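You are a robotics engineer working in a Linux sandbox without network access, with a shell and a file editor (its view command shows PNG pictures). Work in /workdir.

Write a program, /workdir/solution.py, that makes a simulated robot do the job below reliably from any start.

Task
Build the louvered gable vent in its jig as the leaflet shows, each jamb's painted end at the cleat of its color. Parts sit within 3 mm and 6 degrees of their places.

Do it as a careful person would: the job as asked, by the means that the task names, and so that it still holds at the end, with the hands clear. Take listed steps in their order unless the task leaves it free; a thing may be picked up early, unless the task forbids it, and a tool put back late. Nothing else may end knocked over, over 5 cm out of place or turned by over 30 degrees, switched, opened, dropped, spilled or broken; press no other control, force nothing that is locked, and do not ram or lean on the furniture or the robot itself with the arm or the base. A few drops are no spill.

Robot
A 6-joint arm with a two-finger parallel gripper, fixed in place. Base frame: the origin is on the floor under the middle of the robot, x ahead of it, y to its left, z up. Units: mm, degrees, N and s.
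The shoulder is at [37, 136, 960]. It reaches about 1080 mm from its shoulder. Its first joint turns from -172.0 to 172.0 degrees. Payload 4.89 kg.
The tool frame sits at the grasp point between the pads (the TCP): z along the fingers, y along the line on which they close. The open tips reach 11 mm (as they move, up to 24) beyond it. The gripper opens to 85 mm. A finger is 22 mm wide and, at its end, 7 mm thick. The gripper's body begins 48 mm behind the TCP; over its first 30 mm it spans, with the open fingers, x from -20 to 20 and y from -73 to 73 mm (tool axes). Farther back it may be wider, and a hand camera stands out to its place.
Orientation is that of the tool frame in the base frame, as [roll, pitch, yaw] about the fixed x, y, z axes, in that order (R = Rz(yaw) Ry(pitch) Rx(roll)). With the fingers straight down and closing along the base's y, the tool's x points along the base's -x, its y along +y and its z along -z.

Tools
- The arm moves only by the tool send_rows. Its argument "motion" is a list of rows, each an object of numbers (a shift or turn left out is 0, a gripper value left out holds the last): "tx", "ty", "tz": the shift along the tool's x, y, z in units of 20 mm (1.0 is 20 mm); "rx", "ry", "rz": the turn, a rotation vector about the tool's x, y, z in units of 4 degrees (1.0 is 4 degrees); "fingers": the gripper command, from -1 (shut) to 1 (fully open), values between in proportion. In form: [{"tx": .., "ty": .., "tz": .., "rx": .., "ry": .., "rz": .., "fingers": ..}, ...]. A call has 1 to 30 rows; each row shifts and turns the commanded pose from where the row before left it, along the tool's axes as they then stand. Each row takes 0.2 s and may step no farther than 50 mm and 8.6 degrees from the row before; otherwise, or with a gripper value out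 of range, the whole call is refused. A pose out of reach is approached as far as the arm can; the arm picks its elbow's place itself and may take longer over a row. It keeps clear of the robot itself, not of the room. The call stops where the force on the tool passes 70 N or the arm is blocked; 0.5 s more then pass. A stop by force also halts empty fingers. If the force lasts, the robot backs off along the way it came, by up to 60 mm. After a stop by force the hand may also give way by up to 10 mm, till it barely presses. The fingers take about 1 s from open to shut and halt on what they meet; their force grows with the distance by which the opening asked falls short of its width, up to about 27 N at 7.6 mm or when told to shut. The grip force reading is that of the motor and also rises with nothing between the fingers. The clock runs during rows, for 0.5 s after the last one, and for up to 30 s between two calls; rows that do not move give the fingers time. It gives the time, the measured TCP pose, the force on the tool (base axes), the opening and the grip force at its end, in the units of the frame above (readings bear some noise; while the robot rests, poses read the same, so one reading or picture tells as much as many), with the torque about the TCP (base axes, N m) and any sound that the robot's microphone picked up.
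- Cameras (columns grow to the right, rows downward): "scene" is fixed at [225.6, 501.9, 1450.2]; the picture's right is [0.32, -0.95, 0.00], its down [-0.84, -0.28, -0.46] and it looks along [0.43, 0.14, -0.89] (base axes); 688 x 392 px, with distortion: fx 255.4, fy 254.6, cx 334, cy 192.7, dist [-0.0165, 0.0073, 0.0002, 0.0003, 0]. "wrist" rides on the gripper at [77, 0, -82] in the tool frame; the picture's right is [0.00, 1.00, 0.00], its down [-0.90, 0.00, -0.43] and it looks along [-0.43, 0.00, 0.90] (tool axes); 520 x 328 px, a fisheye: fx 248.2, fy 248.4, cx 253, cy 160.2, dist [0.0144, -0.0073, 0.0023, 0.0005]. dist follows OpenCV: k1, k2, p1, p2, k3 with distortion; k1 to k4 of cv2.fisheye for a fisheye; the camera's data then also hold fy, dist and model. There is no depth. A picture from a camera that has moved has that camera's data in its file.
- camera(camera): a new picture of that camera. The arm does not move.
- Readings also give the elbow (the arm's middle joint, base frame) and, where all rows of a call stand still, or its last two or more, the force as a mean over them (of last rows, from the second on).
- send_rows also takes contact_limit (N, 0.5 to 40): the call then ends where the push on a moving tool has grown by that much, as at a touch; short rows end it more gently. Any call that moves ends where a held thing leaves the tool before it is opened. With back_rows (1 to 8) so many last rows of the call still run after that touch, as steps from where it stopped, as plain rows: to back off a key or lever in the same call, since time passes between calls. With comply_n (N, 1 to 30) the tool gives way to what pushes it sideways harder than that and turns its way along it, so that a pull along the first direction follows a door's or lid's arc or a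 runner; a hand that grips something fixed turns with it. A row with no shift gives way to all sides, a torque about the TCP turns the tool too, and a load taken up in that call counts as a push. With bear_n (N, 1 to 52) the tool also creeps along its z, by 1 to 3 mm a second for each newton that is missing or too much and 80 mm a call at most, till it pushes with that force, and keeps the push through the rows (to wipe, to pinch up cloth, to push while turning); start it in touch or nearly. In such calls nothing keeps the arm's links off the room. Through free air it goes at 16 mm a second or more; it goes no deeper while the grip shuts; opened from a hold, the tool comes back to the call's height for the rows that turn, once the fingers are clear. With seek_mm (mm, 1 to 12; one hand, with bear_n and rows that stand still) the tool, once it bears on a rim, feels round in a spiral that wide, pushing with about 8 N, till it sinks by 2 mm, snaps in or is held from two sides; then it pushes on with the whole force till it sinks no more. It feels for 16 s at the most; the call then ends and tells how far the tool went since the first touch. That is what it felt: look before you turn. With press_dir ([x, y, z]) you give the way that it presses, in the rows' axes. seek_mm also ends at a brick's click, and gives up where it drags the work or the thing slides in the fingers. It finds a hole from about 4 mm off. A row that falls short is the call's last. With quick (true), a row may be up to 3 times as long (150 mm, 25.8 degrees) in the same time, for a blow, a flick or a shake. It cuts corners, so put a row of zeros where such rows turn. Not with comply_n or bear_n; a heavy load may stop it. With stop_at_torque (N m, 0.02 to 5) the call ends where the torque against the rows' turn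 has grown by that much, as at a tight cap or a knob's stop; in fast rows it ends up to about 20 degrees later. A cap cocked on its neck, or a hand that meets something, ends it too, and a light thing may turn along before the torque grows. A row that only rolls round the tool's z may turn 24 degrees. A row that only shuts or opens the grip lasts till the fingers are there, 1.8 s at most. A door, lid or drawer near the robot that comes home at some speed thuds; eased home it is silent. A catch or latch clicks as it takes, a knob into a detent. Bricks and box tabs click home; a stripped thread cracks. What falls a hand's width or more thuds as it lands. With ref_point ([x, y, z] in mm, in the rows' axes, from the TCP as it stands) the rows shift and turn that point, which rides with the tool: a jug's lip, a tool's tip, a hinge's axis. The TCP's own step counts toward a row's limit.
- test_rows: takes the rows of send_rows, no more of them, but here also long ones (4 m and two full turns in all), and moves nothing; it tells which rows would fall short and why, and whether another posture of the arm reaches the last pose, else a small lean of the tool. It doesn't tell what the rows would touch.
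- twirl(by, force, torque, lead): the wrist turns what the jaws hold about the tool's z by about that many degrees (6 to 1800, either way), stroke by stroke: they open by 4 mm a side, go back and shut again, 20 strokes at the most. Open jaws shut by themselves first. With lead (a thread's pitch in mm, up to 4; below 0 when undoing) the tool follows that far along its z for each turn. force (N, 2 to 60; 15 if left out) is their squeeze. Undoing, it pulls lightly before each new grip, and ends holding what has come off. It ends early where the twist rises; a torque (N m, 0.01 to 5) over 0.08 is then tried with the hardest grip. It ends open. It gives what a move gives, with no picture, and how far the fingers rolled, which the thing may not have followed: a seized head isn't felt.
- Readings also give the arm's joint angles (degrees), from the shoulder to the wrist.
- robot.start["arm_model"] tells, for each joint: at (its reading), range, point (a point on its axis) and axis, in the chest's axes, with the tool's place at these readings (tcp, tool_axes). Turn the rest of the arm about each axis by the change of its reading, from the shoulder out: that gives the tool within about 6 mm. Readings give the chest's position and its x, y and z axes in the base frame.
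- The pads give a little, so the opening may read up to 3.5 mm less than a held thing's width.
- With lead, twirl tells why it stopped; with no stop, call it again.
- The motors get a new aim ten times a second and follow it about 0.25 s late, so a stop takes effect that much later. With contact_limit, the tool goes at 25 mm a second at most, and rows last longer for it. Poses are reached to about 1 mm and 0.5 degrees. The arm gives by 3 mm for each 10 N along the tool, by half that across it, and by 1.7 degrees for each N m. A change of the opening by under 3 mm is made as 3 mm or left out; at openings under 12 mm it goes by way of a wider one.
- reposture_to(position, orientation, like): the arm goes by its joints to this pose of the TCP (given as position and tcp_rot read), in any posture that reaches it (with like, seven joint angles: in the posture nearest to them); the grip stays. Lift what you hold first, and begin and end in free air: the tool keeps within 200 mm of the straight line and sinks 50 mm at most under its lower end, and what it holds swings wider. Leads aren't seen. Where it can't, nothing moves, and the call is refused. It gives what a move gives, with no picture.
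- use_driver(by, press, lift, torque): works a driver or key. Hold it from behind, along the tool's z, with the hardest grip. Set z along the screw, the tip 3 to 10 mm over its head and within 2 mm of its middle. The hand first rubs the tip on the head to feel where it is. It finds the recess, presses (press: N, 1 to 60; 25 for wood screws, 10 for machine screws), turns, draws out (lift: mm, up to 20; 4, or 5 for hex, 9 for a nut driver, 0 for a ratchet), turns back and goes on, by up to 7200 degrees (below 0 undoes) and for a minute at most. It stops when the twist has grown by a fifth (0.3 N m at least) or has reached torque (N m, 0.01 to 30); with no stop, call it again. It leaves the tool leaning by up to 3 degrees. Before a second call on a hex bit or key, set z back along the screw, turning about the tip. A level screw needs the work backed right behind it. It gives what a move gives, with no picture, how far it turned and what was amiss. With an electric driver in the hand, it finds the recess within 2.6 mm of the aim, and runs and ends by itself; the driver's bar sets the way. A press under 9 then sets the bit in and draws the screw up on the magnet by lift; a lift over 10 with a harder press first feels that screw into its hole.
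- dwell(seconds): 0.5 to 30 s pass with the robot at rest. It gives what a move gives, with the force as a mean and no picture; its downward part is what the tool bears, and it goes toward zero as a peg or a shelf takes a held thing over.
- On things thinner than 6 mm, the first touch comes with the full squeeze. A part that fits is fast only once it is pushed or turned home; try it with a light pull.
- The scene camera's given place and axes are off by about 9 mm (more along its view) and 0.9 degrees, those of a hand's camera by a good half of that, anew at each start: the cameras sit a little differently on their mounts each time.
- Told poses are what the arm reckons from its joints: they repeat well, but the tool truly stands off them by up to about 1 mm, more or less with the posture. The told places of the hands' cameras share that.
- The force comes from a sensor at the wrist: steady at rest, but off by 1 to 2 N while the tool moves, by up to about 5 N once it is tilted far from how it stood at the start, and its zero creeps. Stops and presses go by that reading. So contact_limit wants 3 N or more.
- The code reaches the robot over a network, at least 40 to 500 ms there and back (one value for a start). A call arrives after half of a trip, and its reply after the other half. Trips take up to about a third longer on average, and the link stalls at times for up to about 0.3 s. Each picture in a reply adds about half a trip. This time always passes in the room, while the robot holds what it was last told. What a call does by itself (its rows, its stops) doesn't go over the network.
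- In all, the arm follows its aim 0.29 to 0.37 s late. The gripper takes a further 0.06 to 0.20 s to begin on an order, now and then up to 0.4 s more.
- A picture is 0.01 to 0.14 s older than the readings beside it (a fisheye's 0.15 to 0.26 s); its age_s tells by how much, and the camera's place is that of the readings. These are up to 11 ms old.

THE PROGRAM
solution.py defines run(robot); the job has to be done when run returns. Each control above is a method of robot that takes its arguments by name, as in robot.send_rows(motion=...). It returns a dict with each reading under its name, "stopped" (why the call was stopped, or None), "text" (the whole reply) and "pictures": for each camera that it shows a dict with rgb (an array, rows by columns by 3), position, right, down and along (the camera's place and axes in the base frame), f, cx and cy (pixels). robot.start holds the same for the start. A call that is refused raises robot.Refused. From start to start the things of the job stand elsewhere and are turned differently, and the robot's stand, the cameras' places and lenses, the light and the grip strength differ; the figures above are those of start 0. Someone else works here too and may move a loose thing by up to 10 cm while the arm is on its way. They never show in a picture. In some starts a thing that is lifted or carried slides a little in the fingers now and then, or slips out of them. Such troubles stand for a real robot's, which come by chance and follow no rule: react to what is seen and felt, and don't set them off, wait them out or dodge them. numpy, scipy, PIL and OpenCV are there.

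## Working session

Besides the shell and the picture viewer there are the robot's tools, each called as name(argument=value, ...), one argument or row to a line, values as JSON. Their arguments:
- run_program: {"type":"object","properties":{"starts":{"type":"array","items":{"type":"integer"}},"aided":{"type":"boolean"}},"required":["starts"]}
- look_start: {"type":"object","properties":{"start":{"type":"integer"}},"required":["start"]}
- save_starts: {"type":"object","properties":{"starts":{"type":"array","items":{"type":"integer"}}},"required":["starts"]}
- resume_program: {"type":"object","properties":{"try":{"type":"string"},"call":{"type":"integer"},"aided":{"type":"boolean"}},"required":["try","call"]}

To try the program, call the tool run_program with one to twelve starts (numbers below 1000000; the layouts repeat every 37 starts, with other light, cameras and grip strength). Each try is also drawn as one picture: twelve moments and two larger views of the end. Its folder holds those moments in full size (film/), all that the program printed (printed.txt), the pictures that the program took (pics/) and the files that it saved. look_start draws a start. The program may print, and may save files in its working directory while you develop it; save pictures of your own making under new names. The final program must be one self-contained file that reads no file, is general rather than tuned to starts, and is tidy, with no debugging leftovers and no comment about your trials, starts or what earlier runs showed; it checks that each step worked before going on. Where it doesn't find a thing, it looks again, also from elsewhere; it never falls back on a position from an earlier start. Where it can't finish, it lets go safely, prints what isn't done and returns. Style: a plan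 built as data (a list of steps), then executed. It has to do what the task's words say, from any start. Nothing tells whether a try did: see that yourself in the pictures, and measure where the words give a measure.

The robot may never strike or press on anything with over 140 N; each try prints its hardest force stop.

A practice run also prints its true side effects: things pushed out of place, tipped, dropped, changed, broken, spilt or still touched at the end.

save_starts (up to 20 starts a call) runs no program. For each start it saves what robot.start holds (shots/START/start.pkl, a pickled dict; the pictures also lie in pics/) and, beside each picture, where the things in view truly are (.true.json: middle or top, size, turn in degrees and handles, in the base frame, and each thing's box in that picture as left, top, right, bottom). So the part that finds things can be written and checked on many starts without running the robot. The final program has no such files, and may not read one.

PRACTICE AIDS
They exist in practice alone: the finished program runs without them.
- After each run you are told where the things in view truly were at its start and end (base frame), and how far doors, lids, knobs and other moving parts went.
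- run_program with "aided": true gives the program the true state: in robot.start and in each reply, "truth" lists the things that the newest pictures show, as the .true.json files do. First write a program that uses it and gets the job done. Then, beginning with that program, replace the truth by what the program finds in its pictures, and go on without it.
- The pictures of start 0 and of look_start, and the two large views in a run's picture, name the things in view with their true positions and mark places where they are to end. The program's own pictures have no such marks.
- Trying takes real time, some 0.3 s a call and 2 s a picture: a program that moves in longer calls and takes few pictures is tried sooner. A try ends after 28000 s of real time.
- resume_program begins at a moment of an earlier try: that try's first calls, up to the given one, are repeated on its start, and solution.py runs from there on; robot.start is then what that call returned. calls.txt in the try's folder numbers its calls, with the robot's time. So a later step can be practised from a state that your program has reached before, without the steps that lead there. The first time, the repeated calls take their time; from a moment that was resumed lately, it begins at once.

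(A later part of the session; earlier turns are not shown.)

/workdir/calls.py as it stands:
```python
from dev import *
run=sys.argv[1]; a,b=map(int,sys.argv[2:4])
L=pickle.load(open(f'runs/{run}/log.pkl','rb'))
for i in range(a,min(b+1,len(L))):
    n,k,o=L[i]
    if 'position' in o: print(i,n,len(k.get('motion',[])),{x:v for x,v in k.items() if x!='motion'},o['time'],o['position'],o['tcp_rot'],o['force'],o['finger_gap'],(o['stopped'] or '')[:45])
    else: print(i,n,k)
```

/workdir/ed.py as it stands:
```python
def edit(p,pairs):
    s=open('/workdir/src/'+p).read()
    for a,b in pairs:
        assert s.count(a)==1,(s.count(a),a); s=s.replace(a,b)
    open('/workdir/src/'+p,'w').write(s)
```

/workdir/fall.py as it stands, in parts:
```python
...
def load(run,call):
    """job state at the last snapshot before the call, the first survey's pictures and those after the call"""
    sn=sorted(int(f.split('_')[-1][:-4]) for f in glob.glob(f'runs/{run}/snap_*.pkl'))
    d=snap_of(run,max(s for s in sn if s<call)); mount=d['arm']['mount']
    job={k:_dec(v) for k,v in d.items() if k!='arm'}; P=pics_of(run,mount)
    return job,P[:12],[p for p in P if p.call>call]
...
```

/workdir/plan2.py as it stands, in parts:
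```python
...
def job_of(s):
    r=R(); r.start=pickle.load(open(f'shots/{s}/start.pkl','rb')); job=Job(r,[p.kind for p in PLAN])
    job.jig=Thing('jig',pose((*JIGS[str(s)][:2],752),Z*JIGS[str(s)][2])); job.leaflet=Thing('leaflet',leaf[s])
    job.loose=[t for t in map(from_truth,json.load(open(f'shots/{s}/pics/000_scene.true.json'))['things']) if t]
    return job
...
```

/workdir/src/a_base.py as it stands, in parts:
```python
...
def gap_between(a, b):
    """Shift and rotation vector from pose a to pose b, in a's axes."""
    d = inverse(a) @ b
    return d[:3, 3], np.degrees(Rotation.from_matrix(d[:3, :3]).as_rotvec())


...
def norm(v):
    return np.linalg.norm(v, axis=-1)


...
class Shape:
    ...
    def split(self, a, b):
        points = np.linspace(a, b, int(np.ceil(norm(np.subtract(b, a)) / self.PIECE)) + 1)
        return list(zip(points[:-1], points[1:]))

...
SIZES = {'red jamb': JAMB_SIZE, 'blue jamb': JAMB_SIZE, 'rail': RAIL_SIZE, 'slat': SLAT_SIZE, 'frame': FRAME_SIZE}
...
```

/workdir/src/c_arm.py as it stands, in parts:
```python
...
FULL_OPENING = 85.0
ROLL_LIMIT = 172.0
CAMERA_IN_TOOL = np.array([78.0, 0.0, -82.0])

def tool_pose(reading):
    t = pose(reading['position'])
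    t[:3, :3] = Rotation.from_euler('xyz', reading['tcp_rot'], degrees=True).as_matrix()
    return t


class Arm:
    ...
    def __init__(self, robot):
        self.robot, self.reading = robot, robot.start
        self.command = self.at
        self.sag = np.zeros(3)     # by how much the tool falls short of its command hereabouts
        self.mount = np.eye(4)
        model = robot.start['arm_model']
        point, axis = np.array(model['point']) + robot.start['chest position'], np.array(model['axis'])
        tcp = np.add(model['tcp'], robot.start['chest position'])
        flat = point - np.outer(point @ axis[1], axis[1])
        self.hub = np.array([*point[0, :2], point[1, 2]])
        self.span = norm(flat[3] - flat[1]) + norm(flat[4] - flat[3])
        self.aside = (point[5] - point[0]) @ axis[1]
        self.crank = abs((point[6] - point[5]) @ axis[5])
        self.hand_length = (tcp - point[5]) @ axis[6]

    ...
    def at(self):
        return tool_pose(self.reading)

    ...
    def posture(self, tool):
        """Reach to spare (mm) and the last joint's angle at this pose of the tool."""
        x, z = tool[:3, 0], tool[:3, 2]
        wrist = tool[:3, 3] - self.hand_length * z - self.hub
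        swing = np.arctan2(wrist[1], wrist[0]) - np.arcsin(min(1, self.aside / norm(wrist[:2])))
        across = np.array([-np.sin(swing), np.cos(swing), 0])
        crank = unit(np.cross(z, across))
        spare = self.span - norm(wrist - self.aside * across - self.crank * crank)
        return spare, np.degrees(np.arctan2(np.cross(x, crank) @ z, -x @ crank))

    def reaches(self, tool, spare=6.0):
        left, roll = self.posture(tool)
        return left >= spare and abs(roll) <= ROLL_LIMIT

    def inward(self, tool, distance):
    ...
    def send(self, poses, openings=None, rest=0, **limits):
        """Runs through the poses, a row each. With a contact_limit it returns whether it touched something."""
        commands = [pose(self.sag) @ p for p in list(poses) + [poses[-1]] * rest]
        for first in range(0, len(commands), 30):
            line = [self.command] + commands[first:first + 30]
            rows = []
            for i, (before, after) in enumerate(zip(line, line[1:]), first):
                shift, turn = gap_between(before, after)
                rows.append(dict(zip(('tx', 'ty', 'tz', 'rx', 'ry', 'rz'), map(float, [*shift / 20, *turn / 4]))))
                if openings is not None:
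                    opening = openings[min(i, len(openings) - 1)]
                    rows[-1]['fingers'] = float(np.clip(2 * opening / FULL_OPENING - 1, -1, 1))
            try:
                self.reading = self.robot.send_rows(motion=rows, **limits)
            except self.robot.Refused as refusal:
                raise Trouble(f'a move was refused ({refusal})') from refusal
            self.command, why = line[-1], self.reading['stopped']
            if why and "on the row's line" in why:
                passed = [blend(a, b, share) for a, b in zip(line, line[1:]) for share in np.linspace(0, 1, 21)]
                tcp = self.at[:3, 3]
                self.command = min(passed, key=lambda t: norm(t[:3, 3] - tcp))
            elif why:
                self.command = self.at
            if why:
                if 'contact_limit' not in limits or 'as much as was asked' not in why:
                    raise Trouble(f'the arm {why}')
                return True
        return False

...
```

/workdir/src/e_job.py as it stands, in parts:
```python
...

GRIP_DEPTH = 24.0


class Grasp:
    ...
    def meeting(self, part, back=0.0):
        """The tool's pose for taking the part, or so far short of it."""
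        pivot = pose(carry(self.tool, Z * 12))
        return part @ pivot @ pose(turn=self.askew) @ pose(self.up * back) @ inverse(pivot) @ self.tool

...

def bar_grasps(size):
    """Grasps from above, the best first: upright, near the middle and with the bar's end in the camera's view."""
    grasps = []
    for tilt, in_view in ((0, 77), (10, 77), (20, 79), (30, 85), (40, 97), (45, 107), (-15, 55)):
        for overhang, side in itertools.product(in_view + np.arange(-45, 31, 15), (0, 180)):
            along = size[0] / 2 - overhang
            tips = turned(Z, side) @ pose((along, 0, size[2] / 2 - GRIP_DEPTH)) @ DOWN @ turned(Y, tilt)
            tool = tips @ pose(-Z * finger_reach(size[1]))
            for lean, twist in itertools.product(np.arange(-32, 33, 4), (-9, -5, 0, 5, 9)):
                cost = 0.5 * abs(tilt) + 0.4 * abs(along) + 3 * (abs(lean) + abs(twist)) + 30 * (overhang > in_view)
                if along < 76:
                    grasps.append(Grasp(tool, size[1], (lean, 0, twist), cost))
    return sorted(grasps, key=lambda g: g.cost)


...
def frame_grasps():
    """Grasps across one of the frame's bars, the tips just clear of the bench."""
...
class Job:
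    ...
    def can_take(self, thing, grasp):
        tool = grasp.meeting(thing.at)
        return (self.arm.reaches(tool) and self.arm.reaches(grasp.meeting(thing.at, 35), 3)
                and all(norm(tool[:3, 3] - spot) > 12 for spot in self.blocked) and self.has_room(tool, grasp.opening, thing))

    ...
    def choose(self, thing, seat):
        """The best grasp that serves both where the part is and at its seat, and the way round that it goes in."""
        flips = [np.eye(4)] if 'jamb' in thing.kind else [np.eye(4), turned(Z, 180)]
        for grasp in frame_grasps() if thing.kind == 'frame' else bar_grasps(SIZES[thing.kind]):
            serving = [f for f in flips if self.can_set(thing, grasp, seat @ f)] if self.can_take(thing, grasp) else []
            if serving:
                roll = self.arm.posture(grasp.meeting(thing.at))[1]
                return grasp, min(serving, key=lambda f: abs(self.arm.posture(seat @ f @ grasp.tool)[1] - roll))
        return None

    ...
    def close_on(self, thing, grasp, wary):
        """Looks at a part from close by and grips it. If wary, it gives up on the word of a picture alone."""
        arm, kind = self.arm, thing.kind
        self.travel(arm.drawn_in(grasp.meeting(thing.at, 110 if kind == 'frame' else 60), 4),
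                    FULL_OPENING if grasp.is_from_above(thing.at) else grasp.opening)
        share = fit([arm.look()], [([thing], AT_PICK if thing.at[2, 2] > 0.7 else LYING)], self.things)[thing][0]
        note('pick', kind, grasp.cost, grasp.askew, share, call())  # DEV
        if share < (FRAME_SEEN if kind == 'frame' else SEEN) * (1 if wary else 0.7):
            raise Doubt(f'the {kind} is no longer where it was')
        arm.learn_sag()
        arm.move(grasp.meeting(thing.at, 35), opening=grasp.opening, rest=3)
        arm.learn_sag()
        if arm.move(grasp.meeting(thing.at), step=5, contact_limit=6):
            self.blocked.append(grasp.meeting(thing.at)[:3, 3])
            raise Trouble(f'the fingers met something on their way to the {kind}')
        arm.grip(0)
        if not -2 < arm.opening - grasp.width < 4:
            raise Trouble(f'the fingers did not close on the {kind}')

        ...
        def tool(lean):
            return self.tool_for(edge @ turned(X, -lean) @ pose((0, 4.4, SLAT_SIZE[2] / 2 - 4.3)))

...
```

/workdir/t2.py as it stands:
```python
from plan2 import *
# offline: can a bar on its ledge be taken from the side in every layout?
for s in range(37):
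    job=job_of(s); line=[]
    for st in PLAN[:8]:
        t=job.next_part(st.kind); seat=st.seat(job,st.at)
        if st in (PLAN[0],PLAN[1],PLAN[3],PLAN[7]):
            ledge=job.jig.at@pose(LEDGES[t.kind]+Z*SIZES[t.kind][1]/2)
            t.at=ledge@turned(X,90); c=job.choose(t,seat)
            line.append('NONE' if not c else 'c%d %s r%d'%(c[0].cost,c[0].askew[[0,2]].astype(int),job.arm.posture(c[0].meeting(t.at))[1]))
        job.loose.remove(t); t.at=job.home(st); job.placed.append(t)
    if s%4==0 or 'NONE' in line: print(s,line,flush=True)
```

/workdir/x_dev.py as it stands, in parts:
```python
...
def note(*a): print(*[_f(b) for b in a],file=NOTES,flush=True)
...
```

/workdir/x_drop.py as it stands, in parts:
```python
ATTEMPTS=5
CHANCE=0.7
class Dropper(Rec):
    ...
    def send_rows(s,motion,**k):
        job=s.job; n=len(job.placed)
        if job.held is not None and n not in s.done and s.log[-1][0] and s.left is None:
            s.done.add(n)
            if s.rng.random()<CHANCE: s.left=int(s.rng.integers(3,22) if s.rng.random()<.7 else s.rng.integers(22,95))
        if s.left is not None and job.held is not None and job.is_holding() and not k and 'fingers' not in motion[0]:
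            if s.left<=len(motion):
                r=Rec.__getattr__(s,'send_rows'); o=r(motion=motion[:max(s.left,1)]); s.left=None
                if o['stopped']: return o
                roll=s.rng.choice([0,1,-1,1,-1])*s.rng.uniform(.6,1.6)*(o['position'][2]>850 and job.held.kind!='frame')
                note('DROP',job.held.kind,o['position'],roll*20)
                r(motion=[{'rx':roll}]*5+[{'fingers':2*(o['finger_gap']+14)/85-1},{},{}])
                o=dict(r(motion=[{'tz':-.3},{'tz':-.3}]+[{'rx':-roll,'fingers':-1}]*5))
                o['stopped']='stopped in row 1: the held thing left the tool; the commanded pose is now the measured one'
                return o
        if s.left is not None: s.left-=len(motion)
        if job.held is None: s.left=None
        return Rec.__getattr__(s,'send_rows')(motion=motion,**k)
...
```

```bash
cd /workdir; for s in 1 2 3 4; do echo == $s; grep -v "touch\|bring\|^ check\|   end\|lifted\|   pat" runs/026_start$s/notes.txt | cut -c1-190 | sed 's/the arm stopped in row 1: the held thing left the tool.*one/LEFT/'; done
```

```text
== 1
bearings 1.66 9 ((-5.16 4.91 3.57) (-0.26 -0.22 0.40)) (447.1 546.4 751.8)
pick red jamb 13.2 (0.00 0.00 0.00) 0.86 #27
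 settle 0.19 (-0.60 0.90 0.20)
   lower -0.86 (0.00 0.70 3.10)
 placed (0.86 61.6) (-100.9 -0.23 28.0) TRUE (0.68 -0.22 -0.32) tilt 0 #49
pick blue jamb 13.2 (0.00 0.00 0.00) 0.91 #52
 settle -0.93 (-0.50 0.70 3.10)
DROP blue jamb (506.4 536.8 819.5) 0.00
TROUBLE LEFT #65 17.9
 settle 18.2 (-0.50 0.80 0.40)
   lower 8.08 (-0.60 0.80 0.80)
   lower 7.88 (-1.40 -0.20 1.00)
TROUBLE the blue jamb does not go down #84 17.9
 settle -0.57 (0.10 0.20 1.00)
   lower 0.16 (0.30 0.50 4.00)
 placed (0.89 68.3) (101.2 0.32 28.0) TRUE (0.58 -0.30 0.45) tilt 0 #108
pick rail 9.40 (0.00 0.00 0.00) 0.95 #111
DROP rail (630.4 412.5 916.7) 0.00
TROUBLE LEFT #120 0.00
   found rail 0.90 False
survey () ((rail at (649.0 439.3 767.8) head 147 pitch -5 roll 91 TRUE (-0.18 0.19 -0.20) tilt 90)) #148
pick rail 15.9 (0.00 0.00 0.00) 0.78 #150
   laid 7.21 (0.74 43.4) (-0.03 -0.41 -0.19) TRUE (0.56 0.69 0.58) tilt 90 #161
pick rail 9.40 (0.00 0.00 0.00) 0.93 #163
TROUBLE the fingers did not close on the rail #166 0.00
   found rail 0.89 False
survey () ((rail at (377.1 470.2 813.8) head -43 pitch -0 roll 91 TRUE (0.11 1.24 0.19) tilt 90)) #194
pick rail 15.9 (0.00 0.00 0.00) 0.00 #196
TROUBLE the rail is no longer where it was #196 85.1
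   found rail 0.95 False
survey (rail slat slat slat slat) ((rail at (378.3 470.2 815.3) head -43 pitch 0 roll 91 TRUE (-0.77 -0.31 1.03) tilt 90)) #224
pick rail 15.9 (0.00 0.00 0.00) 0.00 #226
TROUBLE the rail is no longer where it was #226 85.1
   found rail 0.87 False
   found slat 0.62 False
   found rail 0.60 True
   found slat 0.65 True
survey (slat slat) ((rail at (378.6 470.9 814.6) head -43 pitch -0 roll 91 TRUE (-0.56 0.40 1.71) tilt 90) (slat at (455.9 213.9 759.6) head 135 pitch -7 roll 73 TRUE (-104.8 -33.0 103.0) ti
pick rail 15.9 (0.00 0.00 0.00) 0.89 #256
TROUBLE the fingers did not close on the rail #261 0.00
   found rail 0.93 False
   found slat 0.58 False
survey (rail slat slat slat) ((rail at (377.6 470.4 815.3) head -42 pitch -0 roll 91 TRUE (-0.14 -0.24 0.67) tilt 90) (slat at (285.0 352.8 847.5) head 137 pitch -1 roll 77 TRUE (13.9 -63.9 
== 2
bearings 1.46 9 ((3.17 2.59 -3.62) (-0.17 0.47 -0.30)) (602.1 517.9 752.0)
pick red jamb 13.2 (0.00 0.00 0.00) 0.73 #27
DROP red jamb (525.9 548.7 923.5) 0.00
TROUBLE LEFT #36 0.00
   found red jamb 0.93 False
survey () ((red jamb at (574.6 557.8 767.0) head 40 pitch 0 roll 89 TRUE (0.14 -5.10 4.98) tilt 90)) #64
pick red jamb 14.4 (0.00 0.00 0.00) 0.94 #66
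   laid 1.07 (0.85 44.8) (0.00 0.06 -0.41) TRUE (0.61 -4.85 4.71) tilt 90 #75
pick red jamb 61.2 (-16.0 0.00 0.00) 0.96 #77
TROUBLE the fingers met something on their way to the red jamb #79 40.5
   found red jamb 0.89 False
   found rail 0.70 True
survey () ((red jamb at (528.8 418.6 777.0) head -46 pitch -0 roll 89 TRUE (0.72 -5.03 4.47) tilt 90)) #108
pick red jamb 14.4 (0.00 0.00 0.00) 0.93 #110
   laid 0.84 (0.94 44.8) (-0.23 -0.10 -0.20) TRUE (0.82 -4.69 4.51) tilt 90 #119
pick red jamb 67.2 (-16.0 0.00 0.00) 0.95 #122
TROUBLE the fingers met something on their way to the red jamb #124 40.1
   found red jamb 0.85 False
survey () ((red jamb at (529.7 418.4 776.7) head -46 pitch -0 roll 90 TRUE (-0.19 -4.74 5.00) tilt 90)) #153
pick red jamb 14.4 (0.00 0.00 0.00) 0.93 #155
   laid 0.96 (0.95 44.8) (0.16 -0.17 0.13) TRUE (1.16 -4.61 4.87) tilt 90 #164
pick red jamb 73.2 (-16.0 0.00 0.00) 0.94 #167
TROUBLE the fingers met something on their way to the red jamb #169 40.1
   found red jamb 0.92 False
survey () ((red jamb at (529.3 417.9 777.7) head -46 pitch -0 roll 89 TRUE (0.57 -5.81 4.95) tilt 90)) #198
pick red jamb 14.4 (0.00 0.00 0.00) 0.92 #200
   laid 1.45 (0.94 44.7) (-2.29 -0.15 -0.06) TRUE (1.47 -4.64 4.39) tilt 90 #210
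pick red jamb 79.2 (-16.0 0.00 0.00) 0.97 #213
TROUBLE the fingers met something on their way to the red jamb #215 40.1
   found red jamb 0.93 False
survey () ((red jamb at (528.1 419.5 777.2) head -46 pitch 0 roll 89 TRUE (0.34 -5.32 4.60) tilt 90)) #244
== 3
   found rail 0.70 True
bearings 1.56 9 ((0.68 0.54 -9.03) (0.39 0.29 0.11)) (440.0 545.3 752.4)
pick red jamb 13.2 (0.00 0.00 0.00) 0.84 #27
DROP red jamb (263.6 595.9 874.9) 13.8
TROUBLE LEFT #36 0.00
   found rail 0.72 True
survey () () #64
pick red jamb 13.2 (0.00 0.00 0.00) 0.75 #66
 settle -0.33 (-0.40 0.20 -0.10)
   lower 2.80 (-0.40 -0.30 0.30)
   lower -1.40 (0.20 -0.40 7.30)
 placed (0.82 60.7) (-101.3 -0.87 28.0) TRUE (0.46 -0.15 -0.68) tilt 0 #92
pick blue jamb 13.2 (0.00 0.00 0.00) 0.92 #95
 settle -0.24 (0.00 -1.00 -0.50)
   lower -1.10 (-2.80 -3.30 4.70)
 placed (0.97 60.8) (101.0 0.18 28.0) TRUE (0.80 0.27 -0.50) tilt 0 #120
pick rail 9.40 (0.00 0.00 0.00) 0.88 #122
DROP rail (730.6 388.8 917.5) 20.9
TROUBLE LEFT #131 0.00
   found rail 0.72 False
survey () ((rail at (732.9 360.6 788.1) head 130 pitch -0 roll -0 TRUE (1.03 -1.00 -1.05) tilt 0)) #160
pick rail 9.40 (0.00 0.00 0.00) 0.79 #163
 settle 0.41 (-0.60 -0.50 -0.10)
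   lower -0.63 (-3.90 0.80 5.00)
 placed (0.88 36.5) (0.15 -92.5 31.0) TRUE (0.46 0.44 -0.92) tilt 0 #191
pick rail 9.40 (0.00 0.00 0.00) 0.79 #194
 settle -0.52 (-0.80 -0.30 0.00)
DROP rail (521.6 594.4 870.4) -30.7
TROUBLE LEFT #209 0.00
   found rail 0.81 False
survey () ((rail at (503.7 610.3 814.9) head 136 pitch 0 roll 91 TRUE (0.99 0.08 0.06) tilt 90)) #237
pick rail 15.9 (0.00 0.00 0.00) 0.90 #239
   laid 0.68 (0.59 43.0) (0.23 -0.52 -0.04) TRUE (0.96 -0.88 -0.88) tilt 90 #249
pick rail 9.40 (0.00 0.00 0.00) 0.71 #251
TROUBLE the fingers did not close on the rail #254 0.00
   found rail 0.86 False
survey () ((rail at (370.1 470.2 814.8) head -43 pitch -1 roll 90 TRUE (-0.61 0.17 -0.56) tilt 90)) #282
pick rail 15.9 (0.00 0.00 0.00) 0.92 #284
TROUBLE the fingers did not close on the rail #288 0.00
   found rail 0.87 False
survey () ((rail at (369.4 470.6 814.9) head -44 pitch -0 roll 91 TRUE (0.18 0.07 -0.71) tilt 90)) #316
pick rail 15.9 (0.00 0.00 0.00) 0.82 #318
TROUBLE the fingers met something on their way to the rail #320 63.5
   found slat 0.71 True
   found slat 0.72 True
   found slat 0.71 True
   found slat 0.69 True
survey (rail) () #348
TROUBLE no rail was found #348 85.2
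   found rail 0.67 False
survey () ((rail at (368.7 470.4 815.6) head 141 pitch 0 roll 89 TRUE (0.20 -0.57 0.66) tilt 90)) #376
== 4
bearings 1.77 9 ((3.78 0.80 2.62) (0.07 -0.32 0.20)) (469.8 548.7 752.1)
pick red jamb 40.2 (-4.00 0.00 5.00) 0.93 #28
 settle -0.37 (1.00 -0.40 1.50)
DROP red jamb (372.1 587.0 837.0) 0.00
TROUBLE LEFT #44 0.00
   found red jamb 0.91 False
survey () ((red jamb at (408.3 598.0 767.4) head 51 pitch 0 roll 89 TRUE (-0.05 -5.47 4.69) tilt 90)) #72
pick red jamb 14.4 (0.00 0.00 0.00) 0.98 #74
   laid 0.58 (0.97 44.8) (0.48 -0.02 0.16) TRUE (0.13 -5.55 5.18) tilt 90 #83
pick red jamb 61.2 (-16.0 0.00 0.00) 0.95 #85
TROUBLE the fingers did not close on the red jamb #88 0.00
   found red jamb 0.87 False
survey () ((red jamb at (409.0 440.9 777.1) head -39 pitch 0 roll 89 TRUE (0.06 -5.23 4.86) tilt 90)) #117
pick red jamb 14.4 (0.00 0.00 0.00) 0.96 #119
TROUBLE the fingers did not close on the red jamb #124 0.00
   found red jamb 0.87 False
   found slat 0.70 True
survey () ((red jamb at (409.4 440.6 776.8) head -38 pitch 0 roll 89 TRUE (-0.43 -4.91 4.85) tilt 90)) #152
TROUBLE the arm stopped in row 18: the force on the tool passed its limit at 82 N (the readings are from after the stop); the commanded pose is now the measured one #153 86.3
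```

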